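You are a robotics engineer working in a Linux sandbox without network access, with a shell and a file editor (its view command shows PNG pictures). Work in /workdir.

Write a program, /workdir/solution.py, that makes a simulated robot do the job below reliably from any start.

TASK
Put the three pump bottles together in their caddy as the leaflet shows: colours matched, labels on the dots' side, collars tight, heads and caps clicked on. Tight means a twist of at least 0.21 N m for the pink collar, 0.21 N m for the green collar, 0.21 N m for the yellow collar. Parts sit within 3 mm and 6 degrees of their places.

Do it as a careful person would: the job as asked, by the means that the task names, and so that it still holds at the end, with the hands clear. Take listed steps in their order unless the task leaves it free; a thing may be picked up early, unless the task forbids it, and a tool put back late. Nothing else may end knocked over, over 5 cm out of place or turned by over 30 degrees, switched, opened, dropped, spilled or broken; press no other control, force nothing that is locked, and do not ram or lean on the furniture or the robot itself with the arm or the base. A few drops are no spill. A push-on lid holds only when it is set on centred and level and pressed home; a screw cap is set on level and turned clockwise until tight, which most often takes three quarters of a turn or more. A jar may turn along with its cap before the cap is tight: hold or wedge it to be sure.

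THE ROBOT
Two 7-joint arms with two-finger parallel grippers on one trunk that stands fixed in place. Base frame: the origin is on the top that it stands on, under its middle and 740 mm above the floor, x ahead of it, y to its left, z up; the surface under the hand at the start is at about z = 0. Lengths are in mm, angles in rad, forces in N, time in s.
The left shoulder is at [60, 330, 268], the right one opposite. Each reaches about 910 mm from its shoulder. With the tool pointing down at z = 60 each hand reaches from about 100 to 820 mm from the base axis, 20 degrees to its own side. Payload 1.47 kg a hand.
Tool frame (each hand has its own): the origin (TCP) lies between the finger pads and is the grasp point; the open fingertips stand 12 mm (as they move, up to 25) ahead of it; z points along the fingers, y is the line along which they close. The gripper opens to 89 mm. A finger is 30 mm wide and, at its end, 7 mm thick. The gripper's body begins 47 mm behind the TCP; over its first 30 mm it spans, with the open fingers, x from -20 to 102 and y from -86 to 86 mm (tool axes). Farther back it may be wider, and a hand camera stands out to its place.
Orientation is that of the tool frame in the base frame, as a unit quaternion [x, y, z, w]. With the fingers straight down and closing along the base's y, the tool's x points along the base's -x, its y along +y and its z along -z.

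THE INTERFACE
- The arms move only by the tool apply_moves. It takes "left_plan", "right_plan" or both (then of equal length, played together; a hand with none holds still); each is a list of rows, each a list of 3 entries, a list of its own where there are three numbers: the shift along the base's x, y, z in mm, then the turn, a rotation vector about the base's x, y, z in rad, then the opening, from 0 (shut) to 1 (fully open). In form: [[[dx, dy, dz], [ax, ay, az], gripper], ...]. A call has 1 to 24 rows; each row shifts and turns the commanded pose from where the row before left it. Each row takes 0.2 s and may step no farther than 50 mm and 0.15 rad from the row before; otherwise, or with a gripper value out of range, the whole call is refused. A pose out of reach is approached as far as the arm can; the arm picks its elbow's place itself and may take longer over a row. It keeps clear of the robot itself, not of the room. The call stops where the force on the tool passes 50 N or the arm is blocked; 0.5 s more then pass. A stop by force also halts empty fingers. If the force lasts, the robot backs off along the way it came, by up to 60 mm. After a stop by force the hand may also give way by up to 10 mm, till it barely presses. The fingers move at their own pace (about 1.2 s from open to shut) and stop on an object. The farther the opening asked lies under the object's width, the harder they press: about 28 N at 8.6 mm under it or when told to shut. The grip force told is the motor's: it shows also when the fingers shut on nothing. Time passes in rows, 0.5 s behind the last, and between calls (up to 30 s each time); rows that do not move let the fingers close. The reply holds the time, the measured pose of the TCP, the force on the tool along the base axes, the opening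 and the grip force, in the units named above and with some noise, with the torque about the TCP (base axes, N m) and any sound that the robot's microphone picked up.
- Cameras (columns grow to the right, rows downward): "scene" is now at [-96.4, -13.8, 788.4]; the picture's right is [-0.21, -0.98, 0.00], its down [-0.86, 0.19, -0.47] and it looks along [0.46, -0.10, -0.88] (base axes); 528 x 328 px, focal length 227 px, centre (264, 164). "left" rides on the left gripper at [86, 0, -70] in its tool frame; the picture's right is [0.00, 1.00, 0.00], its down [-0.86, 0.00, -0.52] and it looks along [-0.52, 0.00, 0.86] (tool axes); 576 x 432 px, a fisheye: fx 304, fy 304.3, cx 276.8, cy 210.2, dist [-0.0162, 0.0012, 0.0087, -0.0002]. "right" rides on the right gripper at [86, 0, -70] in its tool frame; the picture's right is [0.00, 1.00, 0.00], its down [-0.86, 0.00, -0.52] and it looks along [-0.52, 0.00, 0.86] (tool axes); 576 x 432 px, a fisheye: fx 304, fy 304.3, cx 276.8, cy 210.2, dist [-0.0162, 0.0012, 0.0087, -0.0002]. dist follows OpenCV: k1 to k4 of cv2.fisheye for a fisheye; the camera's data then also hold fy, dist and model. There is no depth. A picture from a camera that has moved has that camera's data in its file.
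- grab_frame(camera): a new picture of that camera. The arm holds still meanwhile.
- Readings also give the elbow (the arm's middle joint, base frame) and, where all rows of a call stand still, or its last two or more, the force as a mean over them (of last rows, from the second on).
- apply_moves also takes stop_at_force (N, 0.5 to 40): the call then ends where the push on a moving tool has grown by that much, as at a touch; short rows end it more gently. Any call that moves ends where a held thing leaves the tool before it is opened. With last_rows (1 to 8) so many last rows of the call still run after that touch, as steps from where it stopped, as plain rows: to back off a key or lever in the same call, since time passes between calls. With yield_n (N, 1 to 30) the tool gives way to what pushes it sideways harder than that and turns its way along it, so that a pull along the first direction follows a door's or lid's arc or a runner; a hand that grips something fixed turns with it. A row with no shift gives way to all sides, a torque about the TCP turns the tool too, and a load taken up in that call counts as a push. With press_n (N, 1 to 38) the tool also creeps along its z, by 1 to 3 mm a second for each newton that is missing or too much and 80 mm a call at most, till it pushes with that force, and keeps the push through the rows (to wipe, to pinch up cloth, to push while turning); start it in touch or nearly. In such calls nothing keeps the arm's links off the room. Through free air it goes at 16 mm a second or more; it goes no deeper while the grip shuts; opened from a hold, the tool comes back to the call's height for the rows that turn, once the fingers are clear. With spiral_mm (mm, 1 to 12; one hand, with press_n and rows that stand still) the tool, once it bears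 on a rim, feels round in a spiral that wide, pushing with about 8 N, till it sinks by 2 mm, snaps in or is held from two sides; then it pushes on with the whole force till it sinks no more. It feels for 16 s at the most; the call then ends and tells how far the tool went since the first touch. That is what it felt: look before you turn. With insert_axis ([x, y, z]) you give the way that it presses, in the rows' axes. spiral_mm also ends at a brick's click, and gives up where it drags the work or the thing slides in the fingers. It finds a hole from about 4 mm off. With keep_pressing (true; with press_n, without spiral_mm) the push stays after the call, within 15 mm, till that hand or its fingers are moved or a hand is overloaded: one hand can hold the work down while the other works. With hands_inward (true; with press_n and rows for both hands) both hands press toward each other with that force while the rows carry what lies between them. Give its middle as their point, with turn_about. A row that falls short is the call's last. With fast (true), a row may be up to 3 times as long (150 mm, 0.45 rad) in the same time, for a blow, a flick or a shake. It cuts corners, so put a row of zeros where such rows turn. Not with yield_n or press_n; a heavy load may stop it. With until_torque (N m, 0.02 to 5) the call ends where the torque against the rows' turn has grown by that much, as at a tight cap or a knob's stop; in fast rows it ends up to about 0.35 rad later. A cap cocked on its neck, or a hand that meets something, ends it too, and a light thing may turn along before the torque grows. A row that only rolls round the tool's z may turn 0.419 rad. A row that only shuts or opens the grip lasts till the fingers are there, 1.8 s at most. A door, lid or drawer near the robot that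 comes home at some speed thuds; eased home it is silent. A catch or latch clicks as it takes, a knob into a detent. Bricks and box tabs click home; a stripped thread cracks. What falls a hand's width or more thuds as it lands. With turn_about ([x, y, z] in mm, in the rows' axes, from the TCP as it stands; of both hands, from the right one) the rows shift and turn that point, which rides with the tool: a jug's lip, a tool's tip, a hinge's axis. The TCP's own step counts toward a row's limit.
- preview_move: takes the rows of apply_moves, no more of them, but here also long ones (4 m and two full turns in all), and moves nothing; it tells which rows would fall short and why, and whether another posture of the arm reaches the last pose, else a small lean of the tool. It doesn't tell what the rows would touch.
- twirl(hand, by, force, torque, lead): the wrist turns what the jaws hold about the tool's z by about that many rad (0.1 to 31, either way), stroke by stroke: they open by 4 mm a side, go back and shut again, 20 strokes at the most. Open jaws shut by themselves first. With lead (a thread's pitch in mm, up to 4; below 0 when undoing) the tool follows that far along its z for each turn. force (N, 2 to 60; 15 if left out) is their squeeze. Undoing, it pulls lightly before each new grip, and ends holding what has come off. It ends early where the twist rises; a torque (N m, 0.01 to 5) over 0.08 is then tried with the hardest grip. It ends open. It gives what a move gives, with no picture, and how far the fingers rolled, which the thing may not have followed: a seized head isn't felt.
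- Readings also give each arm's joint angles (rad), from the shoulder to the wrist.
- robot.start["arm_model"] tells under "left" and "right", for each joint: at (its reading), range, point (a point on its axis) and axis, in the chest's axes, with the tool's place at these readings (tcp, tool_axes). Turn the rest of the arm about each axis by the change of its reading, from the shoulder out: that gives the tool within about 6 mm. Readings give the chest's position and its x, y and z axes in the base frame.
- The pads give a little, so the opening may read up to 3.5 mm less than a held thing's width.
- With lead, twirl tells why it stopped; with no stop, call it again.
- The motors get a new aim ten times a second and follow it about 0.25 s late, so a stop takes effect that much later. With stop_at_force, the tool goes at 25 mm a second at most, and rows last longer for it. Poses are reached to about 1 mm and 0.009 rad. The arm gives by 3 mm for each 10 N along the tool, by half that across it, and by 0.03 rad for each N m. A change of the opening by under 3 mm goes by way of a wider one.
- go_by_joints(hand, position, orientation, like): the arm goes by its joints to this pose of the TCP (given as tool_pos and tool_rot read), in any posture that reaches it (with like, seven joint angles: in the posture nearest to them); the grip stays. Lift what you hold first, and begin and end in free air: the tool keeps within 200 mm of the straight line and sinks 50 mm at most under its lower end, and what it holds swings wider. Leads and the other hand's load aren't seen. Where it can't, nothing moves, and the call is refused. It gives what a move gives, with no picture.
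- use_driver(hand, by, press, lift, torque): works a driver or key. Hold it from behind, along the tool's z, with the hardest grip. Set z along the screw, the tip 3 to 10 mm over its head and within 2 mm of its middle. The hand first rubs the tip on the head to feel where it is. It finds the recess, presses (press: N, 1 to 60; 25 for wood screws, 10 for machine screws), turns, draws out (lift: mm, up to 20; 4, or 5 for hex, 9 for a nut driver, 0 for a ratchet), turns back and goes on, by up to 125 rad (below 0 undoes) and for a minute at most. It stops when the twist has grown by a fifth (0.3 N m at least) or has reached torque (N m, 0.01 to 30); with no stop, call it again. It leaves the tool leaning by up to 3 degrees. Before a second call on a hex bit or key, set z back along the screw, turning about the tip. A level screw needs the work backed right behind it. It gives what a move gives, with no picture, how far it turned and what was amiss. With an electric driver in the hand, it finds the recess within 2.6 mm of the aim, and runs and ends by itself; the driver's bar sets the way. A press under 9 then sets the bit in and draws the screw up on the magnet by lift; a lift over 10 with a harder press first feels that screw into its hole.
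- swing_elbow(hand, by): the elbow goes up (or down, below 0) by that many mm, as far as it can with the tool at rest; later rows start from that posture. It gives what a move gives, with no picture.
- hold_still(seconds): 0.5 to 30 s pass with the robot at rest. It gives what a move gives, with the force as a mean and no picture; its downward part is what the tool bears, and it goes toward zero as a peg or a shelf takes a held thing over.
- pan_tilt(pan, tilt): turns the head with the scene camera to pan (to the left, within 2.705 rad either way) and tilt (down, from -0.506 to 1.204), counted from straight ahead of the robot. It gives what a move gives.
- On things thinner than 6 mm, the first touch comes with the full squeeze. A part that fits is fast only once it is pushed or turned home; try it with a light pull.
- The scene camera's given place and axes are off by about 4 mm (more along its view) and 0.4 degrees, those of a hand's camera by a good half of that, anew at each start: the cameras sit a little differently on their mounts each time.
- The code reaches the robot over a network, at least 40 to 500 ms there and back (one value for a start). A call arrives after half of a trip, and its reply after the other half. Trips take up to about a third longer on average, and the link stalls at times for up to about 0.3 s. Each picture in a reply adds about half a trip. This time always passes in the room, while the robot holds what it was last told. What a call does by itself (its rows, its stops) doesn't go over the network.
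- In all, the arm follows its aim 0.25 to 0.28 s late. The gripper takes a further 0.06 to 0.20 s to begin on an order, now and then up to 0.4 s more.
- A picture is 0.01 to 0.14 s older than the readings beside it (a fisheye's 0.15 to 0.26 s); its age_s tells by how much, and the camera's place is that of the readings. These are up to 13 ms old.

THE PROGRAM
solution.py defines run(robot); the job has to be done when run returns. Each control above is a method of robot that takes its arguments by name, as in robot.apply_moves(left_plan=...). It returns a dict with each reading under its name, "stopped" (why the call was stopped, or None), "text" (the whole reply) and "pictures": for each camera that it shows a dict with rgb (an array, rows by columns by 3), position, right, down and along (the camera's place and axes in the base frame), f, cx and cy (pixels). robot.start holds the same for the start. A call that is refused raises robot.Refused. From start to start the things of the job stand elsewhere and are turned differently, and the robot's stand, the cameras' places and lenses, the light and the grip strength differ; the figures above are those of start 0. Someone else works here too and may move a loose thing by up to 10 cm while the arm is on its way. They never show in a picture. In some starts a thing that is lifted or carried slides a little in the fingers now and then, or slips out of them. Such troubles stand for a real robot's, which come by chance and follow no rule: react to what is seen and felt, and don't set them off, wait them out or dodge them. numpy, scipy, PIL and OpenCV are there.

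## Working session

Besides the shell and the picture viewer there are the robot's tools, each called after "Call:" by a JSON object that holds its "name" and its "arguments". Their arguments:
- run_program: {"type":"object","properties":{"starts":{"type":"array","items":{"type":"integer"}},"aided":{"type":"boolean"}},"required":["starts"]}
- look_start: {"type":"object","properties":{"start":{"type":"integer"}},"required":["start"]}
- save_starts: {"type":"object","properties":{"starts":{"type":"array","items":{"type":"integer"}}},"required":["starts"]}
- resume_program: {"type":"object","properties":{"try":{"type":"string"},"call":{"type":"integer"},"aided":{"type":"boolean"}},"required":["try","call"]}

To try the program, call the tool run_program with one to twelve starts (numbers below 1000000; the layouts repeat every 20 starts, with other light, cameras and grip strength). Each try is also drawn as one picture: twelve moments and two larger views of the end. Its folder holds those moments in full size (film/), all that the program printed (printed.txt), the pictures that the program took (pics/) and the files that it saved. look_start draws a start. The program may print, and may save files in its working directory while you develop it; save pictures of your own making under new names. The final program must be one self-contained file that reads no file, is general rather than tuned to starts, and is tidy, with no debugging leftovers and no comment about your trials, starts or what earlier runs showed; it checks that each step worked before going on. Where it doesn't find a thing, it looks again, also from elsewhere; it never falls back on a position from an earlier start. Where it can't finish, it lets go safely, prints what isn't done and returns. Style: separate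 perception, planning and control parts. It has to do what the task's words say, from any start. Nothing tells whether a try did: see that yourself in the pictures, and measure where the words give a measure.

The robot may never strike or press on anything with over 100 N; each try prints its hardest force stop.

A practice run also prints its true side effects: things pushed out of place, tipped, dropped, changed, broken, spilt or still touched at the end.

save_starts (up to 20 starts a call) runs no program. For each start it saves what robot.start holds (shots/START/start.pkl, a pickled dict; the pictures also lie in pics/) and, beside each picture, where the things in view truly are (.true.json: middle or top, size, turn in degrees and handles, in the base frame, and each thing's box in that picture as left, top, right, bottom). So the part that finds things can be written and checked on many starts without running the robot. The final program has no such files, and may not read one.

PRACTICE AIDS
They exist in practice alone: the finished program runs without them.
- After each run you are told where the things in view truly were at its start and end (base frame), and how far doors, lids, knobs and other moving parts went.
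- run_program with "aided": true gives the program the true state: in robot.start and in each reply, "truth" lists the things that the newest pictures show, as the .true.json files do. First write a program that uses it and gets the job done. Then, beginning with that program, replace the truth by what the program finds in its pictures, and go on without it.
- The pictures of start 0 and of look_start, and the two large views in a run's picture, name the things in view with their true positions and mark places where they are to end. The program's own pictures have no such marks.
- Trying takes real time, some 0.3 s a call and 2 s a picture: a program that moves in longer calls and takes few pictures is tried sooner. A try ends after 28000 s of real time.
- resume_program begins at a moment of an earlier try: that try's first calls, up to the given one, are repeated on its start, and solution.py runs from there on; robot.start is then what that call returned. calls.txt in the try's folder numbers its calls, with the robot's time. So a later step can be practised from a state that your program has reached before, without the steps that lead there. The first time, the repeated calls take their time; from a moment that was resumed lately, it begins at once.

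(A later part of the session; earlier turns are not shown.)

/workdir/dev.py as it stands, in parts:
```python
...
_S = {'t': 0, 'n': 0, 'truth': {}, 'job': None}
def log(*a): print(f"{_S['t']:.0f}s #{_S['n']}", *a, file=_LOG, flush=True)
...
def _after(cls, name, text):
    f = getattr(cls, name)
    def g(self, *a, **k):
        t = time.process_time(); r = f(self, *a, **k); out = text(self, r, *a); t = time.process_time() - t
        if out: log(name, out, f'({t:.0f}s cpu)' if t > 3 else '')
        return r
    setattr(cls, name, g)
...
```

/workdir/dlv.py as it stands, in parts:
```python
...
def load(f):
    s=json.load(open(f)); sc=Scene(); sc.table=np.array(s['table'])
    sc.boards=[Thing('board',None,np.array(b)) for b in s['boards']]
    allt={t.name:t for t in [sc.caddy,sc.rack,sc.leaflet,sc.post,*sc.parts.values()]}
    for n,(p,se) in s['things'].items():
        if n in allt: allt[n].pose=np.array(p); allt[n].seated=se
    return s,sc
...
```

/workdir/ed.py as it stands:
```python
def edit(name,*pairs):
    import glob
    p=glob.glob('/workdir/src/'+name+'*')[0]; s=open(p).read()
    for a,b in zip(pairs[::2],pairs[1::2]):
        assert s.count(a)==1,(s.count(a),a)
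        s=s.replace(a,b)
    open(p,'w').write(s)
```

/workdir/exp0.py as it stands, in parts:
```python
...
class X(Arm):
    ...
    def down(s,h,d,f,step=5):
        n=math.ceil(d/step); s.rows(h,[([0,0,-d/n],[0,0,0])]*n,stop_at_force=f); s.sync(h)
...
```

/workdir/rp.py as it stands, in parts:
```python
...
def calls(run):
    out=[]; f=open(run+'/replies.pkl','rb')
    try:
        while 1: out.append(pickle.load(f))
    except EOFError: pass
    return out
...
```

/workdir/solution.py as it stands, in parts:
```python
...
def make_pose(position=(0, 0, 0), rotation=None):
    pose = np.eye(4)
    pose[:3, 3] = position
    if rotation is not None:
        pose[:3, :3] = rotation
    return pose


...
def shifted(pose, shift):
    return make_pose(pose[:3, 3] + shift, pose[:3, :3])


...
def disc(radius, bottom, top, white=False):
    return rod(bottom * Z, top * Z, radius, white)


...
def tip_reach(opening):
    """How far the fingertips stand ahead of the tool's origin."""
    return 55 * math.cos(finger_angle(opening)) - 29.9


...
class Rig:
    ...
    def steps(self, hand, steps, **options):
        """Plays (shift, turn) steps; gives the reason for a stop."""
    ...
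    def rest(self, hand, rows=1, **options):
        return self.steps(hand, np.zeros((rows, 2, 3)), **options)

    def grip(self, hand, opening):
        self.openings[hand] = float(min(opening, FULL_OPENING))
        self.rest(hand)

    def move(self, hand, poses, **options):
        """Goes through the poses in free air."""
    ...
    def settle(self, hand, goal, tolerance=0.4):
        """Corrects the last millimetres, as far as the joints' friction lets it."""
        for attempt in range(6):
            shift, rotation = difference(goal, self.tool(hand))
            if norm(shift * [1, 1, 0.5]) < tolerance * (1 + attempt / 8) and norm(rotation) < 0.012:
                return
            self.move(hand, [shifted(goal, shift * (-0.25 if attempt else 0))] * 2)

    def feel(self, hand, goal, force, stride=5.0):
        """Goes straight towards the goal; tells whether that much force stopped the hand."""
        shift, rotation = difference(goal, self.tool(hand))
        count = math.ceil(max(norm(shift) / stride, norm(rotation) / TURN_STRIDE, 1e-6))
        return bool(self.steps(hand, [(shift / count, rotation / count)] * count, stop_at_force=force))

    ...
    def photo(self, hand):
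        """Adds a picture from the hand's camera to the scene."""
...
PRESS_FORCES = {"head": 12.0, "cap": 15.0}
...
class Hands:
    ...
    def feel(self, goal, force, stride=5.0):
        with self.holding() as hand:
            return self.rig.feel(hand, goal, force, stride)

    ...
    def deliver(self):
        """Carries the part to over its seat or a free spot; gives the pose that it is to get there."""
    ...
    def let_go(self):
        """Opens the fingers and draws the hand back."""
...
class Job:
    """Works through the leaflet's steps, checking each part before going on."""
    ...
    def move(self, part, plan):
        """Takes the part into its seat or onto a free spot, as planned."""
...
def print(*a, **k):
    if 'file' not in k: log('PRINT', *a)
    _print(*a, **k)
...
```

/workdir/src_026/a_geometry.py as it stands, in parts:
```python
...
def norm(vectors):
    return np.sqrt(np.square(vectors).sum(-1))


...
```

```bash
cd /workdir; awk '$1>=783 && $1<=835 {printf "%s:%s:%s ", $1,$2,substr($4,1,2)}' runs/027_start217/calls.txt; echo; grep "SETBACK\|HEARD\|VALUEERROR\|NO LOOK\|LOST\|TURNED\|is_raised\|Traceback\|NONE" runs/028_*/log.txt; grep -n -B4 -A4 "snap" runs/028_start217/calls.log | cut -c1-250 | head -32; cat runs/027_start217/calls.txt | awk '{print $4}' | sort | uniq -c
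```

```text
783:1474.2:gr 784:1476.8:ap 785:1480.0:ap 786:1480.8:ap 787:1480.9:gr 788:1483.3:ap 789:1484.4:ap 790:1485.8:ap 791:1486.6:ap 792:1487.4:ap 793:1487.5:gr 794:1491.9:ap 795:1492.7:ap 796:1492.8:gr 797:1494.4:ap 798:1495.2:ap 799:1495.3:gr 800:1496.7:ap 801:1497.5:ap 802:1497.7:gr 803:1498.9:ap 804:1500.1:ap 805:1501.1:ap 806:1503.1:ap 807:1505.8:ap 808:1508.0:ap 809:1509.4:ap 810:1510.2:ap 811:1511.9:ap 812:1512.9:ap 813:1513.7:ap 814:1513.8:gr 815:1516.5:ap 816:1517.7:go 817:1518.9:ap 818:1519.8:ap 819:1519.9:gr 820:1523.3:ap 821:1524.1:ap 822:1524.2:gr 823:1525.5:ap 824:1526.3:ap 825:1526.4:gr 826:1533.1:ap 827:1537.1:go 828:1539.1:ap 829:1541.0:ap 830:1541.9:ap 831:1542.0:gr 832:1544.4:ap 833:1545.4:ap 834:1546.8:ap 835:1547.6:ap 
357s #201 SETBACK the left hand did not arrive (stopped in row 2 (left hand): the held thing left the tool; the commanded pose is now the measured one)
361s #204 SETBACK it slipped out of the fingers
1440s #743 SETBACK it is no longer where it was
647-809 1537.8 apply l 1x[ 0.3 -0.7  0. ]  [380.7, -13.6, 194.6] y-3.99 t0.00 F [0.7, 0.1, 0.6] M [0.0, 0.0, -0.03] w 16.7   held [-3.8  0.3 21.6] 1
648-810 1539.2 apply l 4x[ -0.3   0.9 -17.8] {'stop_at_force': 4.0} [380.5, -11.7, 177.1] y-3.99 t0.00 F [0.0, -0.2, 0.1] M [-0.01, 0.02, -0.01] w 16.7   held [-3.7  0.1 22.1] 0
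649-811 1540.3 apply l 2x[-0.1 -1.  -0.3]  [380.6, -13.0, 177.0] y-3.98 t0.01 F [0.1, 0.1, 0.1] M [-0.01, -0.01, 0.03] w 16.7   held [-3.9  0.1 22. ] 0
650-812 1542.4 apply l 7x[-0.2  0.3 -6.2] {'stop_at_force': 4.0} [381.1, -12.4, 172.5] y-3.98 t0.01 F [-0.2, -0.2, 0.6] M [0.0, -0.01, -0.03] w 16.7 {'stopped': 'stopped in row 7 (left hand): FORCE'} [0.74, 0.06, 0.07, 2.13, 0.0, 0.95, -0.02] held [-
651:813 1545.2 apply l 11x[ -0.7  -0.3 -10.2] {'stop_at_force': 12.0} [380.9, -13.0, 166.7] y-3.98 t0.00 F [-0.1, 0.8, 6.6] M [0.01, 0.01, -0.02] w 16.7 {'heard': 'snap'}  held [-3.6 -0.5 21.7] 0
652-814 1546.7 apply l 4x[-0.5  0.3 -3.9] {'stop_at_force': 7.0} [380.6, -13.1, 166.0] y-3.98 t0.01 F [-0.4, 1.9, 11.0] M [0.03, 0.03, 0.0] w 16.7   held [-4.2 -0.  22. ] 1
653-815 1547.5 apply l 1x[ 0.6 -0.5  6.1]  [380.1, -12.9, 166.0] y-3.99 t0.00 F [-0.1, 0.6, 4.3] M [0.05, -0.03, 0.0] w 16.7   held [-3.6 -0.3 22. ] 0
654-816 1548.7 apply l 1x[0. 0. 0.]  [379.2, -13.1, 163.9] y-4.00 t0.00 F [-0.2, 0.6, -1.2] M [0.0, -0.02, -0.03] w 30.8   held [-3.2 -1.1 19.9] 0
655-817 1549.7 apply l 2x[ 0.8  0.2 42.1]  [381.0, -11.0, 207.6] y-3.99 t0.00 F [-0.5, 1.1, 1.4] M [-0.01, -0.04, -0.03] w 30.8   
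--
682-853 1600.6 apply r 1x[-0.5  1.3  0. ]  [323.0, -60.3, 194.9] y-4.03 t0.00 F [-0.1, 0.6, -1.2] M [0.03, 0.03, -0.03] w 16.7   held [-3.   0.1 20.9] 0
683-854 1602.1 apply r 4x[  0.3  -0.1 -19.1] {'stop_at_force': 4.0} [323.7, -59.6, 175.0] y-4.02 t0.01 F [-0.1, -0.3, -0.4] M [-0.02, 0.01, 0.0] w 16.7   held [-2.9 -0.3 21. ] 1
684-855 1603.1 apply r 2x[-0.4 -0.8  0.8]  [323.6, -60.7, 176.1] y-4.03 t0.00 F [1.2, 0.9, -0.4] M [-0.01, 0.03, -0.04] w 16.7   held [-3.2 -0.4 21.1] 1
685-856 1605.4 apply r 7x[-0.3  0.3 -6.3] {'stop_at_force': 4.0} [324.1, -62.2, 172.1] y-4.02 t0.00 F [0.4, -0.1, 0.9] M [0.02, 0.02, -0.01] w 16.7 {'stopped': 'stopped in row 7 (right hand): FORCE'} [0.46, -0.25, 0.32, 2.46, 0.1, 0.93, 1.59] held [-
686:857 1608.2 apply r 11x[ -0.8   1.8 -10.8] {'stop_at_force': 12.0} [323.7, -59.5, 165.5] y-4.03 t0.01 F [-0.1, -1.5, 8.4] M [-0.03, -0.01, 0.0] w 16.7 {'heard': 'snap'}  held [-3.  -0.1 21.5] 0
687-858 1610.0 apply r 4x[-0.4 -0.9 -3.7] {'stop_at_force': 7.0} [323.3, -59.0, 165.0] y-4.03 t0.00 F [0.6, -0.2, 0.3] M [-0.02, 0.03, 0.01] w 16.7 {'stopped': 'stopped in row 4 (right hand): FORCE'} [0.46, -0.24, 0.33, 2.47, 0.1, 0.9, 1.61] held [-3
688-859 1610.8 apply r 1x[0. 0. 0.]  [323.2, -59.1, 165.3] y-4.03 t0.00 F [-0.4, 0.1, 0.9] M [0.0, 0.0, 0.0] w 16.7   held [-3.7 -0.2 21.3] 0
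689-860 1612.1 apply r 1x[0. 0. 0.]  [323.2, -59.1, 165.2] y-4.03 t0.00 F [0.0, -0.4, -0.8] M [0.04, 0.0, 0.01] w 31.1   held [-3.   0.4 21.2] 0
690-861 1613.1 apply r 2x[ 0.  -0.1 40.1]  [323.1, -60.2, 204.8] y-4.03 t0.00 F [-0.1, -0.1, -0.4] M [0.01, 0.01, 0.01] w 31.1   
--
723-903 1665.3 apply r 2x[ 0.5 -0.2  0. ]  [266.1, -109.0, 176.6] y-0.81 t0.01 F [0.0, 0.1, -0.5] M [-0.01, -0.01, -0.02] w 16.8   held [ 2.1  0.6 21.6] 0
724-904 1666.3 apply r 2x[-0.5  0.5 -0.1]  [266.1, -107.8, 176.4] y-0.81 t0.01 F [-0.7, -0.8, 0.4] M [0.0, -0.01, 0.02] w 16.8   held [ 2.6 -0.3 21.4] 0
725-905 1667.3 apply r 2x[-0.5 -0.4  0.1]  [265.2, -108.0, 176.4] y-0.81 t0.01 F [0.1, -0.3, 0.0] M [-0.01, -0.03, 0.0] w 16.8   held [ 2.7 -0.3 21.4] 1
726-906 1669.2 apply r 6x[ 0.3 -0.3 -5.9] {'stop_at_force': 4.0} [265.8, -108.4, 171.7] y-0.81 t0.01 F [-0.3, -0.1, 2.7] M [-0.02, 0.01, -0.02] w 16.8   held [ 3.   0.2 20.7] 0
727:907 1671.8 apply r 10x[-0.3  0.1 -9.7] {'stop_at_force': 12.0} [266.5, -107.4, 165.2] y-0.81 t0.01 F [0.1, -2.5, 9.8] M [-0.06, 0.02, 0.02] w 16.8 {'heard': 'snap'}  held [ 2.6  0.5 21.2] 0
728-908 1673.0 apply r 3x[-1.  -0.9 -2.7] {'stop_at_force': 7.0} [266.5, -107.4, 165.0] y-0.81 t0.01 F [1.1, -2.9, 13.1] M [-0.09, -0.01, 0.02] w 16.8   held [ 2.7  0.4 21. ] 1
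729-909 1673.8 apply r 1x[1.6 1.4 4.5]  [266.3, -107.4, 165.0] y-0.81 t0.01 F [1.0, -3.0, 6.2] M [-0.07, 0.0, -0.01] w 16.8   held [ 3.2 -0.1 21. ] 0
730-910 1675.5 apply r 1x[0. 0. 0.]  [266.2, -107.6, 165.0] y-0.81 t0.01 F [-0.6, 0.0, 0.5] M [0.01, -0.03, 0.01] w 30.8   held [ 1.8  0.2 21. ] 1
731-911 1676.6 apply r 2x[ 0.2 -0.1 40. ]  [266.2, -107.6, 201.6] y-0.81 t0.01 F [0.4, 0.0, -0.4] M [0.02, 0.02, -0.01] w 30.8   
--
764-953 1739.2 apply l 7x[ -0.1  -0.3 -31.7] {'stop_at_force': 6.0} [381.2, -12.0, 185.1] y-3.24 t0.01 F [0.1, 0.0, 0.1] M [-0.02, 0.0, 0.02] w 38.4   held [ 0.9  0.  30.1] 0
765-954 1740.2 apply l 2x[-0.8 -0.3 -0.7]  [381.2, -11.9, 185.0] y-3.24 t0.01 F [-0.2, -1.2, -0.7] M [0.0, 0.0, 0.01] w 38.4   held [ 0.9  0.1 30. ] 0
    674 apply_moves
     73 go_by_joints
    195 grab_frame
      6 twirl
```

```bash
cd /workdir; cat > probe.py <<'E'
import numpy as np
def show(tag, r):
    print(tag, r.get('time_s'), {k: v for k, v in r.items() if k in ('stopped', 'heard')})
    for h in ('left', 'right'):
        if r[h + '_tool_pos'][2] < 260:
            print('   ', h, r[h + '_tool_pos'], r[h + '_tool_rot'], 'F', r[h + '_wrist_force'], 'M', r[h + '_moment'], 'w', r[h + '_grip_width'])
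    for t in r.get('truth') or []:
        if t['name'] in ('yellow pump head', 'yellow pump', 'yellow collar', 'yellow bottle', 'green pump head'):
            print('   ', t['name'], t.get('centre'), t.get('yaw'), t.get('tilt'))
def run(robot):
    show('start', robot.start)
    print(robot.start['text'][:900])
    h = min(('left', 'right'), key=lambda h: robot.start[h + '_tool_pos'][2])
    r = robot.grab_frame(camera=h); show('frame', r)
E
cp probe.py solution.py
```

```text
(no output)
```

Call:
{"name": "resume_program", "arguments": {"try": "027_start217", "call": 808, "aided": true}}

```text
start 217: the program crashed; ended at 1508 s after 1 calls; force stops 0; side effects: hw head yellow is still touched; hw head yellow does not stay where it was left; picture: runs/029_start217/film.png
truly, at the start (base frame, mm): bottle caddy middle [323.0, -61.0, 20.0], turned -139.0 degrees; pink bottle middle [484.0, 337.0, 53.0], turned 109.0 degrees; pink pump middle [413.0, -410.0, 83.0], turned -90.0 degrees; green bottle middle [352.0, 450.0, 23.0], turned 89.0 degrees; green pump middle [413.0, -270.0, 83.0], turned -90.0 degrees; yellow bottle middle [316.0, 54.0, 23.0], turned 79.0 degrees; yellow pump middle [413.0, -340.0, 83.0], turned -90.0 degrees; pink collar middle [242.0, -257.0, 17.0], turned 53.0 degrees; pink pump head middle [136.0, -249.0, 8.0], turned -157.0 degrees; pink travel cap middle [99.0, 23.0, 32.0], turned 125.0 degrees; green collar middle [276.0, -543.0, 9.0], turned -173.0 degrees; green pump head middle [568.0, -368.0, 8.0], turned 179.0 degrees; green travel cap middle [242.0, 83.0, 32.0], turned 7.0 degrees; yellow collar middle [317.0, -343.0, 17.0], turned -71.0 degrees; yellow pump head middle [312.0, -271.0, 16.0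], turned -144.0 degrees; yellow travel cap middle [561.0, 216.0, 32.0], turned 127.0 degrees
truly, at the end (base frame, mm): bottle caddy middle [323.0, -61.0, 20.0], turned -140.0 degrees; pink bottle middle [381.0, -12.0, 63.0], turned -141.0 degrees; pink pump middle [380.0, -12.0, 82.0], turned -97.0 degrees; green bottle middle [323.0, -61.0, 63.0], turned -139.0 degrees; green pump middle [323.0, -60.0, 82.0], turned -90.0 degrees; yellow bottle middle [266.0, -110.0, 63.0], turned -139.0 degrees; yellow pump middle [266.0, -109.0, 82.0], turned -55.0 degrees; pink collar middle [381.0, -12.0, 112.0], turned 35.0 degrees; pink pump head middle [378.0, -10.0, 144.0], turned -139.0 degrees; pink travel cap middle [99.0, 23.0, 32.0], turned 125.0 degrees; green collar middle [323.0, -61.0, 112.0], turned 168.0 degrees; green pump head middle [321.0, -58.0, 144.0], turned -139.0 degrees; green travel cap middle [242.0, 83.0, 32.0], turned 7.0 degrees; yellow collar middle [266.0, -110.0, 112.0], turned -93.0 degrees; yellow pump head middle [266.0, -109.0, 148.0], turned -138.0 degrees; yellow travel cap middle [561.0, 216.0, 32.0], turned 127.0 degrees
start 1508.0 {'stopped': None}
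    left [267.7, -110.4, 167.3] [0.916, -0.402, 0.008, 0.005] F [0.0, 1.6, 19.1] M [0.03, 0.0, 0.03] w 16.6
    yellow bottle [266.0, -110.0, 63.0] -139.0 0
    yellow pump [266.0, -109.0, 82.0] -55.0 0
    green pump head [321.0, -58.0, 144.0] -139.0 0
    yellow collar [266.0, -110.0, 112.0] -93.0 0
    yellow pump head [266.0, -109.0, 148.0] -138.0 26
time_s: 1508.0
left_tool_pos: [267.7, -110.4, 167.3]
left_tool_rot: [0.916, -0.402, 0.008, 0.005]
left_wrist_force: [0.0, 1.6, 19.1]
left_moment: [0.03, 0.0, 0.03]
left_grip_width: 16.6
left_finger_force: 23.0
left_joint angles: [0.798, 0.119, 0.342, 2.094, -0.052, 0.918, 0.342]
left_elbow: [108.0, 256.4, 552.5]
right_tool_pos: [300.3, -561.4, 345.5]
right_tool_rot: [0.932, 0.362, 0.0, 0.003]
right_wrist_force: [-0.3, 0.0, -0.7]
right_moment: [-0.01, -0.01, 0.03]
right_grip_width: 30.8
right_finger_force: 0.0
right_joint angles: [-0.771, -0.492, 0.005, 2.169, 0.0, 1.461, -1.508]
right_elbow: [-5.2, -265.8, 550.5]
left joints allow a turn about the tool's z of: [3.491, -2.618]
chest position: [-0.1, -0.1, 267.9]
chest axes: [[1.0, 0.0, 0.0002], [0.0, 1.0, -0.0001], [-0.0002, 0.0001, 1.0]]
head pan, tilt: [0.009, 1.08]
frame None {'stopped': None}
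Traceback (most recent call last):
  File "solution.py", line 14, in run
    r = robot.grab_frame(camera=h); show('frame', r)
                                    ~~~~^^^^^^^^^^^^
  File "solution.py", line 5, in show
    if r[h + '_tool_pos'][2] < 260:
       ~^^^^^^^^^^^^^^^^^
KeyError: 'left_tool_pos'
```

```bash
cd /workdir; python3 - <<'E'
s=open('probe.py').read()
s=s.replace("if r[h + '_tool_pos'][2] < 260:","if h + '_tool_pos' in r and r[h + '_tool_pos'][2] < 260:").replace("    print(robot.start['text'][:900])\n","    print([k for k in robot.start if not k.startswith(('left','right','chest'))])\n")
open('probe.py','w').write(s)
E
cp probe.py solution.py; ls runs/027_start217/pics | awk -F_ '$1>=820 && $1<=870' | grep png | tr '\n' ' '
```

```text
825_right.png 838_left.png 841_left.png 845_left.png 851_left.png 854_left.png 857_left.png 860_left.png 
```

Call:
{"name": "resume_program", "arguments": {"try": "027_start217", "call": 818, "aided": true}}

```text
start 217: the program ran to its end; ended at 1520 s after 1 calls; force stops 0; side effects: none; picture: runs/030_start217/film.png
truly, at the start (base frame, mm): bottle caddy middle [323.0, -61.0, 20.0], turned -139.0 degrees; pink bottle middle [484.0, 337.0, 53.0], turned 109.0 degrees; pink pump middle [413.0, -410.0, 83.0], turned -90.0 degrees; green bottle middle [352.0, 450.0, 23.0], turned 89.0 degrees; green pump middle [413.0, -270.0, 83.0], turned -90.0 degrees; yellow bottle middle [316.0, 54.0, 23.0], turned 79.0 degrees; yellow pump middle [413.0, -340.0, 83.0], turned -90.0 degrees; pink collar middle [242.0, -257.0, 17.0], turned 53.0 degrees; pink pump head middle [136.0, -249.0, 8.0], turned -157.0 degrees; pink travel cap middle [99.0, 23.0, 32.0], turned 125.0 degrees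; green collar middle [276.0, -543.0, 9.0], turned -173.0 degrees; green pump head middle [568.0, -368.0, 8.0], turned 179.0 degrees; green travel cap middle [242.0, 83.0, 32.0], turned 7.0 degrees; yellow collar middle [317.0, -343.0, 17.0], turned -71.0 degrees; yellow pump head middle [312.0, -271.0, 16.0], turned -144.0 degrees; yellow travel cap middle [561.0, 216.0, 32.0], turned 127.0 degrees
truly, at the end (base frame, mm): bottle caddy middle [323.0, -61.0, 20.0], turned -140.0 degrees; pink bottle middle [381.0, -12.0, 63.0], turned -141.0 degrees; pink pump middle [380.0, -12.0, 82.0], turned -97.0 degrees; green bottle middle [323.0, -61.0, 63.0], turned -139.0 degrees; green pump middle [323.0, -60.0, 82.0], turned -90.0 degrees; yellow bottle middle [266.0, -110.0, 63.0], turned -139.0 degrees; yellow pump middle [266.0, -109.0, 82.0], turned -55.0 degrees; pink collar middle [381.0, -12.0, 112.0], turned 35.0 degrees; pink pump head middle [378.0, -10.0, 144.0], turned -139.0 degrees; pink travel cap middle [99.0, 23.0, 32.0], turned 125.0 degrees; green collar middle [323.0, -61.0, 112.0], turned 168.0 degrees; green pump head middle [321.0, -58.0, 144.0], turned -139.0 degrees; green travel cap middle [242.0, 83.0, 32.0], turned 7.0 degrees; yellow collar middle [266.0, -110.0, 112.0], turned -93.0 degrees; yellow pump head middle [265.0, -107.0, 146.0], turned -139.0 degrees; yellow travel cap middle [561.0, 216.0, 32.0], turned 127.0 degrees
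start 1519.8 {'stopped': None}
    left [266.7, -106.6, 240.7] [0.925, -0.38, 0.003, -0.001] F [-0.9, -0.7, 0.1] M [-0.03, 0.01, 0.03] w 88.9
    yellow bottle [266.0, -110.0, 63.0] -139.0 0
    yellow pump [266.0, -109.0, 82.0] -55.0 0
    green pump head [321.0, -58.0, 144.0] -139.0 0
    yellow collar [266.0, -110.0, 112.0] -93.0 0
    yellow pump head [265.0, -107.0, 146.0] -139.0 13
['stopped', 'text', 'time_s', 'head pan, tilt', 'truth', 'pictures', 'arm_model']
frame None {'stopped': None}
    yellow bottle [266.0, -110.0, 63.0] -139.0 0
    yellow pump [266.0, -109.0, 82.0] -55.0 0
    green pump head [321.0, -58.0, 144.0] -139.0 0
    yellow collar [266.0, -110.0, 112.0] -93.0 0
    yellow pump head [265.0, -107.0, 146.0] -139.0 13
```

```bash
cd /workdir; grep -h "install .* head seated" runs/02[0-8]_*/log.txt | sed 's/.*tilt \([0-9]*\).*/\1/' | sort -n | uniq -c | tr '\n' ';'; echo; echo caps; grep -h "install .* cap seated" runs/02[0-8]_*/log.txt | sed 's/.*tilt \([0-9]*\).*/\1/' | sort -n | uniq -c | tr '\n' ';'; echo; echo collars; grep -h "install .* collar seated" runs/02[0-8]_*/log.txt | sed 's/.*tilt \([0-9]*\).*/\1/' | sort -n | uniq -c | tr '\n' ';'; echo; echo pumps;  grep -h "install .* pump seated" runs/02[0-8]_*/log.txt | sed 's/.*tilt \([0-9]*\).*/\1/' | sort -n | uniq -c | tr '\n' ';'; echo; echo bottles;  grep -h "install .* bottle seated" runs/02[0-8]_*/log.txt | sed 's/.*tilt \([0-9]*\).*/\1/' | sort -n | uniq -c | tr '\n' ';'; echo
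python3 - <<'E'
import glob,re
rows=[]
for f in sorted(glob.glob('runs/02[0-8]_*/log.txt')):
    L=open(f).read().split('\n')
    seg=[]
    for l in L:
        if ' grasp ' in l: seg=[]
        seg.append(l)
        if re.search(r'install \w+ head seated',l):
            feels=[re.search(r'feel (\S+) (\w+) h(\S+) off (\[.*\]) ?(snap)?',x) for x in seg if '  feel ' in x]
            s=' '.join(f"{float(m[1]):.0f}{m[2][0]}{m[3]}{'*' if m[5] else ''}" for m in feels if m)
            so=[x.split('head ')[1].split(' err')[0] for x in seg if 'seat_offset' in x]
            rows.append((f[5:17],s,so[-1] if so else '',re.search(r'tilt (\d+)',l)[1]))
import collections
print(len(rows))
for r in rows:
    toks=r[1].split()
    first=[t for t in toks if t.startswith('12')]
    if not first or not first[0].endswith('*') or int(r[3])>2: print(*r)
import numpy as np
print(np.histogram([float(r[1].split()[0][2:].rstrip('*')) for r in rows if r[1]],np.arange(3,12,0.5)))
E
```

```text
     51 0;     95 1;     10 2;      1 6;
caps
    156 0;      1 130;      1 1567s #959 install pink cap seated=False LOST true [318.0, -191.0, 116.0];      1 1943s #883 install yellow cap seated=False LOST true [374.0, 231.0, 27.0];      1 2326s #1606 install pink cap seated=False LOST true [318.0, -191.0, 116.0];
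collars
    157 0;
pumps
    157 0;
bottles
    161 0;
157
020_start127 4t6.1 12t4.1 12f1.3 16f-2.9* [0.2 2.1 0.1] 6
023_start144 4t6.0 12f1.5 12f-1.1* [-0.1  0.7  3.3] 0
023_start157 4t5.5 12f3.5 12f-0.9* [-0.1  1.   0.5] 1
025_start171 4t5.3 12f1.0 12f-1.4* 7f-2.6* [-0.3  0.7 -2.4] 0
026_start161 4t6.3 12f2.6 12f-0.5* [1.8 0.9 1.9] 1
(array([ 0,  0,  0,  3,  8, 57, 68, 20,  1,  0,  0,  0,  0,  0,  0,  0,  0]), array([ 3. ,  3.5,  4. ,  4.5,  5. ,  5.5,  6. ,  6.5,  7. ,  7.5,  8. ,
        8.5,  9. ,  9.5, 10. , 10.5, 11. , 11.5]))
```

```bash
cd /workdir; python3 - <<'E'
import cv2,numpy as np,glob
fs=[f'runs/027_start217/pics/{n}_left.png' for n in (838,841,845,851,854,857,860)]
import os
all_=sorted(glob.glob('runs/027_start217/pics/*.png'),key=lambda f:int(os.path.basename(f).split('_')[0]))
grabs=[int(l.split()[0]) for l in open('runs/027_start217/calls.txt') if 'grab_frame' in l]
print(len(all_),len(grabs))
m=dict(zip(grabs,all_[-len(grabs):]))
ims=[]
for c in (787,793,796,802,814,819):
    print(c,m[c]); im=cv2.imread(m[c]); im=cv2.resize(im[100:380,130:430],None,fx=1.5,fy=1.5,interpolation=cv2.INTER_CUBIC); cv2.putText(im,str(c),(5,20),0,0.7,(0,0,255),2); ims.append(im)
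cv2.imwrite('v/h217.png',np.vstack([np.hstack(ims[:3]),np.hstack(ims[3:])]))
E
```

```text
198 195
787 runs/027_start217/pics/845_left.png
793 runs/027_start217/pics/851_left.png
796 runs/027_start217/pics/854_left.png
802 runs/027_start217/pics/860_left.png
814 runs/027_start217/pics/872_left.png
819 runs/027_start217/pics/877_left.png
```

View /workdir/v/h217.png

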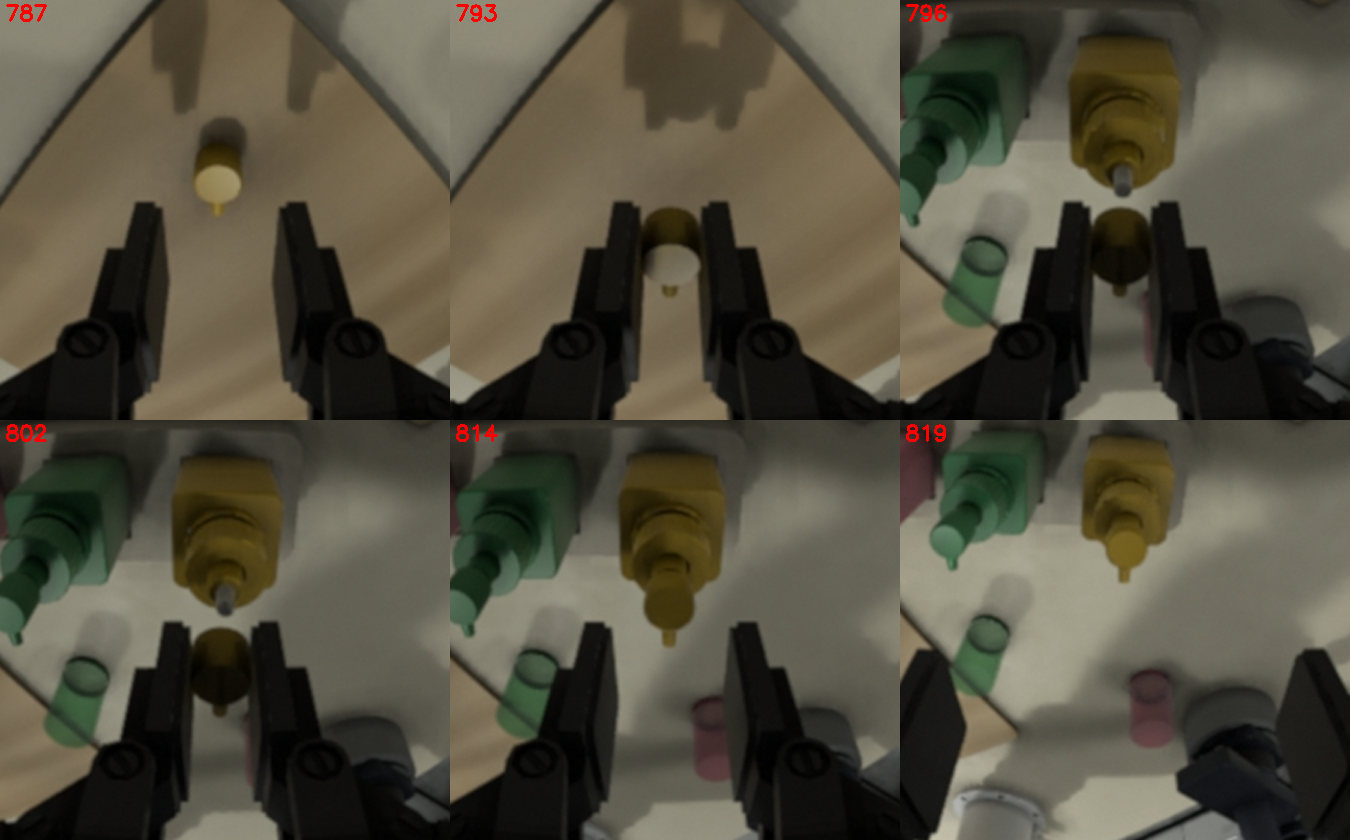

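```bash
cd /workdir; cat src/[a-f]_*.py > lib_final.txt; cat > pr_common.py <<'E'

def show(tag, rig, h, names=('yellow pump head',)):
    r = rig.reading
    tr = [(t['name'][7:], t.get('centre'), t.get('yaw'), t.get('tilt')) for t in r.get('truth') or [] if t['name'] in names]
    print(tag, r.get('time_s'), r[h + '_tool_pos'], 'F', r[h + '_wrist_force'], 'M', r[h + '_moment'], 'w', r[h + '_grip_width'], 'STOP' * bool(r.get('stopped')), r.get('heard') or '', *tr)
E
cat > pr_a.py <<'E'
def run(robot):
    job = Job(robot); rig = job.rig; h = 'left'
    rig.photo(h)
    tool = rig.tool(h)
    rig.grip(h, 0); show('shut', rig, h)
    top = 136.5 + 14.7 + tip_reach(0)
    print('top', top)
    over = make_pose((266, -109, top + 10), tool[:3, :3])
    rig.move(h, [over]); rig.settle(h, over); show('over', rig, h)
    rig.feel(h, shifted(over, Z * -12), 3.0, 1.0); show('touch', rig, h)
    for k in range(9):
        rig.steps(h, [(Z * -1.0, np.zeros(3))]); show('push', rig, h)
    rig.move(h, [over]); show('up', rig, h)
    rig.feel(h, shifted(over, Z * -12), 3.0, 1.0); show('touch', rig, h)
    rig.move(h, [shifted(over, Z * 30)]); show('up', rig, h)
E
cat lib_final.txt pr_common.py pr_a.py > solution.py
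```

```text
(no output)
```

Call:
{"name": "resume_program", "arguments": {"try": "027_start217", "call": 818, "aided": true}}

```text
start 217: the program ran to its end; ended at 1542 s after 21 calls; force stops 0; side effects: none; picture: runs/031_start217/film.png
truly, at the start (base frame, mm): bottle caddy middle [323.0, -61.0, 20.0], turned -139.0 degrees; pink bottle middle [484.0, 337.0, 53.0], turned 109.0 degrees; pink pump middle [413.0, -410.0, 83.0], turned -90.0 degrees; green bottle middle [352.0, 450.0, 23.0], turned 89.0 degrees; green pump middle [413.0, -270.0, 83.0], turned -90.0 degrees; yellow bottle middle [316.0, 54.0, 23.0], turned 79.0 degrees; yellow pump middle [413.0, -340.0, 83.0], turned -90.0 degrees; pink collar middle [242.0, -257.0, 17.0], turned 53.0 degrees; pink pump head middle [136.0, -249.0, 8.0], turned -157.0 degrees; pink travel cap middle [99.0, 23.0, 32.0], turned 125.0 degrees; green collar middle [276.0, -543.0, 9.0], turned -173.0 degrees; green pump head middle [568.0, -368.0, 8.0], turned 179.0 degrees; green travel cap middle [242.0, 83.0, 32.0], turned 7.0 degrees; yellow collar middle [317.0, -343.0, 17.0], turned -71.0 degrees; yellow pump head middle [312.0, -271.0, 16.0], turned -144.0 degrees; yellow travel cap middle [561.0, 216.0, 32.0], turned 127.0 degrees
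truly, at the end (base frame, mm): bottle caddy middle [323.0, -61.0, 20.0], turned -140.0 degrees; pink bottle middle [381.0, -12.0, 63.0], turned -141.0 degrees; pink pump middle [380.0, -12.0, 82.0], turned -97.0 degrees; green bottle middle [323.0, -61.0, 63.0], turned -139.0 degrees; green pump middle [323.0, -60.0, 82.0], turned -90.0 degrees; yellow bottle middle [266.0, -110.0, 63.0], turned -139.0 degrees; yellow pump middle [266.0, -109.0, 82.0], turned -55.0 degrees; pink collar middle [381.0, -12.0, 112.0], turned 35.0 degrees; pink pump head middle [378.0, -10.0, 144.0], turned -139.0 degrees; pink travel cap middle [99.0, 23.0, 32.0], turned 125.0 degrees; green collar middle [323.0, -61.0, 112.0], turned 168.0 degrees; green pump head middle [321.0, -58.0, 144.0], turned -139.0 degrees; green travel cap middle [242.0, 83.0, 32.0], turned 7.0 degrees; yellow collar middle [266.0, -110.0, 112.0], turned -93.0 degrees; yellow pump head middle [264.0, -107.0, 144.0], turned -139.0 degrees; yellow travel cap middle [561.0, 216.0, 32.0], turned 127.0 degrees
shut 1522.8 [266.8, -106.6, 240.7] F [0.3, -0.3, 0.2] M [0.0, 0.0, 0.01] w 0.0   ('pump head', [265.0, -107.0, 146.0], -139.0, 13)
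top 175.55863986500214
over 1527.9 [266.4, -107.8, 185.5] F [0.0, -0.2, 0.1] M [-0.01, 0.02, 0.01] w 0.0   ('pump head', [265.0, -107.0, 146.0], -139.0, 13)
touch 1530.6 [266.0, -107.6, 177.6] F [-0.1, 0.6, 0.3] M [0.02, 0.0, 0.01] w 0.0 STOP  ('pump head', [264.0, -106.0, 145.0], -139.0, 2)
push 1531.4 [266.0, -107.6, 177.8] F [-0.8, -1.2, 0.2] M [-0.02, 0.01, 0.02] w 0.0   ('pump head', [264.0, -106.0, 145.0], -139.0, 2)
push 1532.3 [265.9, -107.6, 176.8] F [0.4, -0.6, -0.2] M [0.0, 0.0, -0.03] w 0.0   ('pump head', [264.0, -106.0, 145.0], -139.0, 2)
push 1533.1 [265.3, -107.9, 176.7] F [0.7, 0.7, 1.8] M [0.0, -0.05, 0.01] w 0.0   ('pump head', [263.0, -106.0, 145.0], -139.0, 1)
push 1534.0 [266.2, -108.0, 176.3] F [0.9, -0.4, 4.0] M [-0.01, 0.01, 0.01] w 0.0   ('pump head', [264.0, -106.0, 145.0], -139.0, 0)
push 1534.8 [265.9, -108.3, 176.3] F [1.2, -0.2, 5.5] M [0.0, -0.06, 0.0] w 0.0   ('pump head', [264.0, -107.0, 145.0], -139.0, 1)
push 1535.6 [266.3, -108.2, 176.1] F [-0.6, 0.3, 7.3] M [0.02, 0.0, -0.02] w 0.0   ('pump head', [264.0, -107.0, 144.0], -139.0, 0)
push 1536.5 [265.9, -108.2, 175.9] F [0.0, 0.3, 7.2] M [0.03, -0.02, 0.04] w 0.0   ('pump head', [264.0, -107.0, 144.0], -139.0, 0)
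push 1537.3 [266.2, -108.5, 175.7] F [-0.8, 2.2, 10.2] M [0.07, 0.05, 0.04] w 0.0   ('pump head', [264.0, -107.0, 144.0], -139.0, 0)
push 1538.1 [266.2, -108.5, 175.7] F [0.1, 0.9, 10.1] M [0.06, -0.01, -0.01] w 0.0   ('pump head', [264.0, -107.0, 144.0], -139.0, 0)
up 1539.1 [265.3, -105.5, 179.4] F [-0.1, -0.6, 0.0] M [-0.01, -0.02, 0.01] w 0.0   ('pump head', [264.0, -107.0, 144.0], -139.0, 0)
touch 1541.2 [266.1, -108.2, 175.8] F [-0.3, 0.3, -0.5] M [0.0, 0.03, -0.02] w 0.0 STOP  ('pump head', [264.0, -108.0, 144.0], -139.0, 0)
up 1542.2 [265.8, -107.2, 216.5] F [0.5, 0.5, -0.1] M [-0.03, 0.03, -0.01] w 0.0   ('pump head', [264.0, -107.0, 144.0], -139.0, 1)
```

```bash
cd /workdir; python3 - <<'E'
from ed import edit
edit('e_', '''    def screw_on(self, tool):''', '''    def press_level(self, hand, seat):
        """Presses on a head with the shut fingers, since it may click on askew; tells whether it is fully down."""
        rig = self.rig
        opening = rig.openings[hand]
        on_top = make_pose(seat[:3, 3] + Z * (HEAD_HEIGHT + tip_reach(0)), rig.tool(hand)[:3, :3])
        clear = shifted(on_top, Z * 30)
        rig.move(hand, [clear])
        rig.grip(hand, 0)
        rig.move(hand, [shifted(on_top, Z * 10)] * 2)
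        rig.feel(hand, shifted(on_top, Z * -2), 3.0, 1.0)
        for share in (1, 1.5):
            rig.rest(hand, 8, press_n=share * PRESS_FORCES["head"])
            height = rig.tool(hand)[2, 3] - on_top[2, 3]
            if rig.snapped and height < 1.5:
                break
        rig.move(hand, [shifted(rig.tool(hand), Z * 30)])
        rig.grip(hand, opening)
        return rig.snapped and abs(height) < 1.5

    def screw_on(self, tool):''',
'''        goal = self.deliver()
        height = self.rig.tool(self.load.hand)[2, 3]
''', '''        hand, part, goal = self.load.hand, self.load.part, self.deliver()
        height = self.rig.tool(hand)[2, 3]
''',
'''                    self.let_go()
                return fast''', '''                    self.let_go()
                    if part.kind == "head":
                        fast = self.press_level(hand, self.scene.seat(part))
                return fast''')
edit('b_', 'CADDY_HEIGHT = 40.0\n', 'CADDY_HEIGHT = 40.0\nHEAD_HEIGHT = 14.7\n', 'disc(8.5, 0, 14.7)', 'disc(8.5, 0, HEAD_HEIGHT)')
edit('f_', '"it sticks to its bottle, but did not click or get tight"', '"it sticks to its bottle, but was not felt to get home"')
E
cat src/[a-f]_*.py > lib_final.txt
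cat > pr_b.py <<'E'
def run(robot):
    job = Job(robot); rig = job.rig; h = 'left'
    rig.photo(h)
    call = rig.call
    def c(control, **k):
        r = call(control, **k); show(str({a: b for a, b in k.items() if 'plan' not in a}), rig, h, ('yellow pump head', 'yellow bottle')); return r
    rig.call = c
    rig.openings[h] = 31; rig.snapped = True
    tool = rig.tool(h)
    seat = make_pose((266, -109, 136.5))
    print(job.hands.press_level(h, seat))
    grasp = make_pose((266, -109, 164.5), tool[:3, :3])
    rig.move(h, [grasp] * 2); rig.grip(h, 0)
    rig.move(h, [shifted(grasp, Z * 12)] * 3)
    rig.feel(h, shifted(grasp, Z * -1), 4.0, 1.0)
    rig.grip(h, 31); rig.move(h, [shifted(grasp, Z * 40)])
E
cat lib_final.txt pr_common.py pr_b.py > solution.py
```

```text
(no output)
```

Call:
{"name": "resume_program", "arguments": {"try": "027_start217", "call": 818, "aided": true}}

```text
start 217: the program ran to its end; ended at 1541 s after 15 calls; force stops 0; side effects: none; picture: runs/032_start217/film.png
truly, at the start (base frame, mm): bottle caddy middle [323.0, -61.0, 20.0], turned -139.0 degrees; pink bottle middle [484.0, 337.0, 53.0], turned 109.0 degrees; pink pump middle [413.0, -410.0, 83.0], turned -90.0 degrees; green bottle middle [352.0, 450.0, 23.0], turned 89.0 degrees; green pump middle [413.0, -270.0, 83.0], turned -90.0 degrees; yellow bottle middle [316.0, 54.0, 23.0], turned 79.0 degrees; yellow pump middle [413.0, -340.0, 83.0], turned -90.0 degrees; pink collar middle [242.0, -257.0, 17.0], turned 53.0 degrees; pink pump head middle [136.0, -249.0, 8.0], turned -157.0 degrees; pink travel cap middle [99.0, 23.0, 32.0], turned 125.0 degrees; green collar middle [276.0, -543.0, 9.0], turned -173.0 degrees; green pump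 head middle [568.0, -368.0, 8.0], turned 179.0 degrees; green travel cap middle [242.0, 83.0, 32.0], turned 7.0 degrees; yellow collar middle [317.0, -343.0, 17.0], turned -71.0 degrees; yellow pump head middle [312.0, -271.0, 16.0], turned -144.0 degrees; yellow travel cap middle [561.0, 216.0, 32.0], turned 127.0 degrees
truly, at the end (base frame, mm): bottle caddy middle [323.0, -61.0, 20.0], turned -140.0 degrees; pink bottle middle [381.0, -12.0, 63.0], turned -141.0 degrees; pink pump middle [380.0, -12.0, 82.0], turned -97.0 degrees; green bottle middle [323.0, -61.0, 63.0], turned -139.0 degrees; green pump middle [323.0, -60.0, 82.0], turned -90.0 degrees; yellow bottle middle [267.0, -109.0, 63.0], turned -140.0 degrees; yellow pump middle [267.0, -109.0, 82.0], turned -55.0 degrees; pink collar middle [381.0, -12.0, 112.0], turned 35.0 degrees; pink pump head middle [378.0, -10.0, 144.0], turned -139.0 degrees; pink travel cap middle [99.0, 23.0, 32.0], turned 125.0 degrees; green collar middle [323.0, -61.0, 112.0], turned 168.0 degrees; green pump head middle [321.0, -58.0, 144.0], turned -139.0 degrees; green travel cap middle [242.0, 83.0, 32.0], turned 7.0 degrees; yellow collar middle [267.0, -109.0, 112.0], turned -93.0 degrees; yellow pump head middle [265.0, -106.0, 144.0], turned -139.0 degrees; yellow travel cap middle [561.0, 216.0, 32.0], turned 127.0 degrees
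{} 1522.1 [265.0, -110.1, 206.9] F [-0.1, -0.8, -0.5] M [0.0, 0.0, 0.01] w 30.8   ('bottle', [266.0, -110.0, 63.0], -139.0, 0) ('pump head', [265.0, -107.0, 146.0], -139.0, 13)
{} 1523.5 [265.1, -110.0, 206.8] F [0.4, 0.2, 0.1] M [0.0, -0.01, -0.03] w 0.2   ('bottle', [266.0, -110.0, 63.0], -139.0, 0) ('pump head', [265.0, -107.0, 146.0], -139.0, 13)
{} 1524.5 [266.7, -107.6, 185.3] F [1.0, -0.4, 0.2] M [0.05, 0.03, -0.02] w 0.2   ('bottle', [266.0, -110.0, 63.0], -139.0, 0) ('pump head', [265.0, -107.0, 146.0], -139.0, 13)
{'stop_at_force': 3.0} 1527.3 [265.7, -108.1, 177.2] F [-0.1, -0.2, -0.2] M [0.01, 0.01, 0.02] w 0.2 STOP  ('bottle', [266.0, -109.0, 63.0], -140.0, 0) ('pump head', [264.0, -107.0, 145.0], -139.0, 0)
{'press_n': 12.0} 1529.5 [266.7, -109.3, 175.4] F [-0.5, 1.9, 10.7] M [0.07, 0.03, 0.02] w 0.2   ('bottle', [266.0, -110.0, 63.0], -139.0, 0) ('pump head', [265.0, -108.0, 144.0], -139.0, 1)
{} 1530.4 [266.3, -108.6, 197.9] F [0.0, -0.8, -0.2] M [0.0, 0.02, -0.01] w 0.2   ('bottle', [266.0, -110.0, 63.0], -139.0, 0) ('pump head', [264.0, -107.0, 144.0], -139.0, 1)
{} 1531.8 [266.5, -108.8, 198.3] F [0.2, 0.2, 0.0] M [-0.01, -0.02, 0.0] w 31.0   ('bottle', [266.0, -110.0, 63.0], -139.0, 0) ('pump head', [264.0, -107.0, 144.0], -139.0, 1)
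True
{} 1532.8 [265.5, -107.5, 164.6] F [0.2, -0.4, 0.3] M [0.02, 0.0, 0.02] w 31.0   ('bottle', [266.0, -110.0, 63.0], -139.0, 0) ('pump head', [264.0, -107.0, 144.0], -139.0, 1)
{} 1534.2 [265.6, -107.5, 164.7] F [-0.8, -0.8, 0.8] M [-0.02, 0.02, 0.0] w 16.7   ('bottle', [266.0, -109.0, 63.0], -139.0, 0) ('pump head', [265.0, -106.0, 144.0], -139.0, 0)
{} 1535.5 [265.1, -106.7, 177.5] F [-0.6, 0.1, -0.5] M [0.04, 0.0, 0.02] w 16.7   ('bottle', [266.0, -109.0, 76.0], -139.0, 0) ('pump head', [264.0, -106.0, 156.0], -139.0, 0)
{'stop_at_force': 4.0} 1538.9 [266.8, -108.3, 165.2] F [-1.4, -0.2, 2.5] M [-0.02, 0.02, 0.02] w 16.7   ('bottle', [267.0, -110.0, 63.0], -140.0, 1) ('pump head', [266.0, -107.0, 144.0], -139.0, 1)
{} 1540.1 [266.8, -107.1, 164.0] F [0.2, -0.6, 0.3] M [-0.01, -0.01, 0.0] w 30.9   ('bottle', [267.0, -109.0, 63.0], -140.0, 0) ('pump head', [265.0, -106.0, 144.0], -139.0, 1)
{} 1541.1 [265.4, -108.2, 204.6] F [0.8, 0.8, 1.0] M [0.02, -0.03, 0.03] w 30.9   ('bottle', [267.0, -109.0, 63.0], -140.0, 0) ('pump head', [265.0, -106.0, 144.0], -139.0, 1)
```

```bash
cd /workdir; python3 - <<'E'
from ed import edit
edit('e_', '''        rig.move(hand, [shifted(rig.tool(hand), Z * 30)])
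        rig.grip(hand, opening)''', '''        rig.steps(hand, [(Z * 40, np.zeros(3))])
        rig.grip(hand, opening)''',
'''        clear = shifted(on_top, Z * 30)
        rig.move(hand, [clear])
''', '''        rig.move(hand, [shifted(on_top, Z * 30)])
''')
edit('f_', '''            self.troubles[part] = setback
''', '''            self.troubles[part] = setback
            print(f"Setback with the {part.name}: {str(setback).split(' (')[0]}.")
''')
E
cat >> dev.py <<'E'
_after(Hands, 'press_level', lambda s, r, h, seat: f"{r} {[(t['centre'], t['tilt']) for t in _S['truth'].values() if 'head' in t['name'] and norm(np.subtract(t['centre'], seat[:3, 3])) < 25]}")
E
awk 'length>120' src/*.py; sh build.sh; sed -n '/def press_level/,/def screw_on/p;/def fit(self):/,/def turn_head/p' src/e_control.py
```

```text
2805 solution.py
    def press_level(self, hand, seat):
        """Presses on a head with the shut fingers, since it may click on askew; tells whether it is fully down."""
        rig = self.rig
        opening = rig.openings[hand]
        on_top = make_pose(seat[:3, 3] + Z * (HEAD_HEIGHT + tip_reach(0)), rig.tool(hand)[:3, :3])
        rig.move(hand, [shifted(on_top, Z * 30)])
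        rig.grip(hand, 0)
        rig.move(hand, [shifted(on_top, Z * 10)] * 2)
        rig.feel(hand, shifted(on_top, Z * -2), 3.0, 1.0)
        for share in (1, 1.5):
            rig.rest(hand, 8, press_n=share * PRESS_FORCES["head"])
            height = rig.tool(hand)[2, 3] - on_top[2, 3]
            if rig.snapped and height < 1.5:
                break
        rig.steps(hand, [(Z * 40, np.zeros(3))])
        rig.grip(hand, opening)
        return rig.snapped and abs(height) < 1.5

    def screw_on(self, tool):
    def fit(self):
        """Puts the part in the hand into its seat and lets go; tells whether it was felt to get fast."""
        hand, part, goal = self.load.hand, self.load.part, self.deliver()
        height = self.rig.tool(hand)[2, 3]
        self.rig.snapped = False
        for _ in range(2):
            tool = self.aim(goal)
            fast = any(self.fasten(aim) for aim in self.insertions(tool))
            if fast or self.is_stuck(tool):
                with contextlib.suppress(Setback):
                    self.let_go()
                    if part.kind == "head":
                        fast = self.press_level(hand, self.scene.seat(part))
                return fast
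            self.carry([shifted(tool, Z * (height - tool[2, 3]))])
        raise SetInDoubt("it does not go on")

    def turn_head(self, hand, head, grasp, angle):
```

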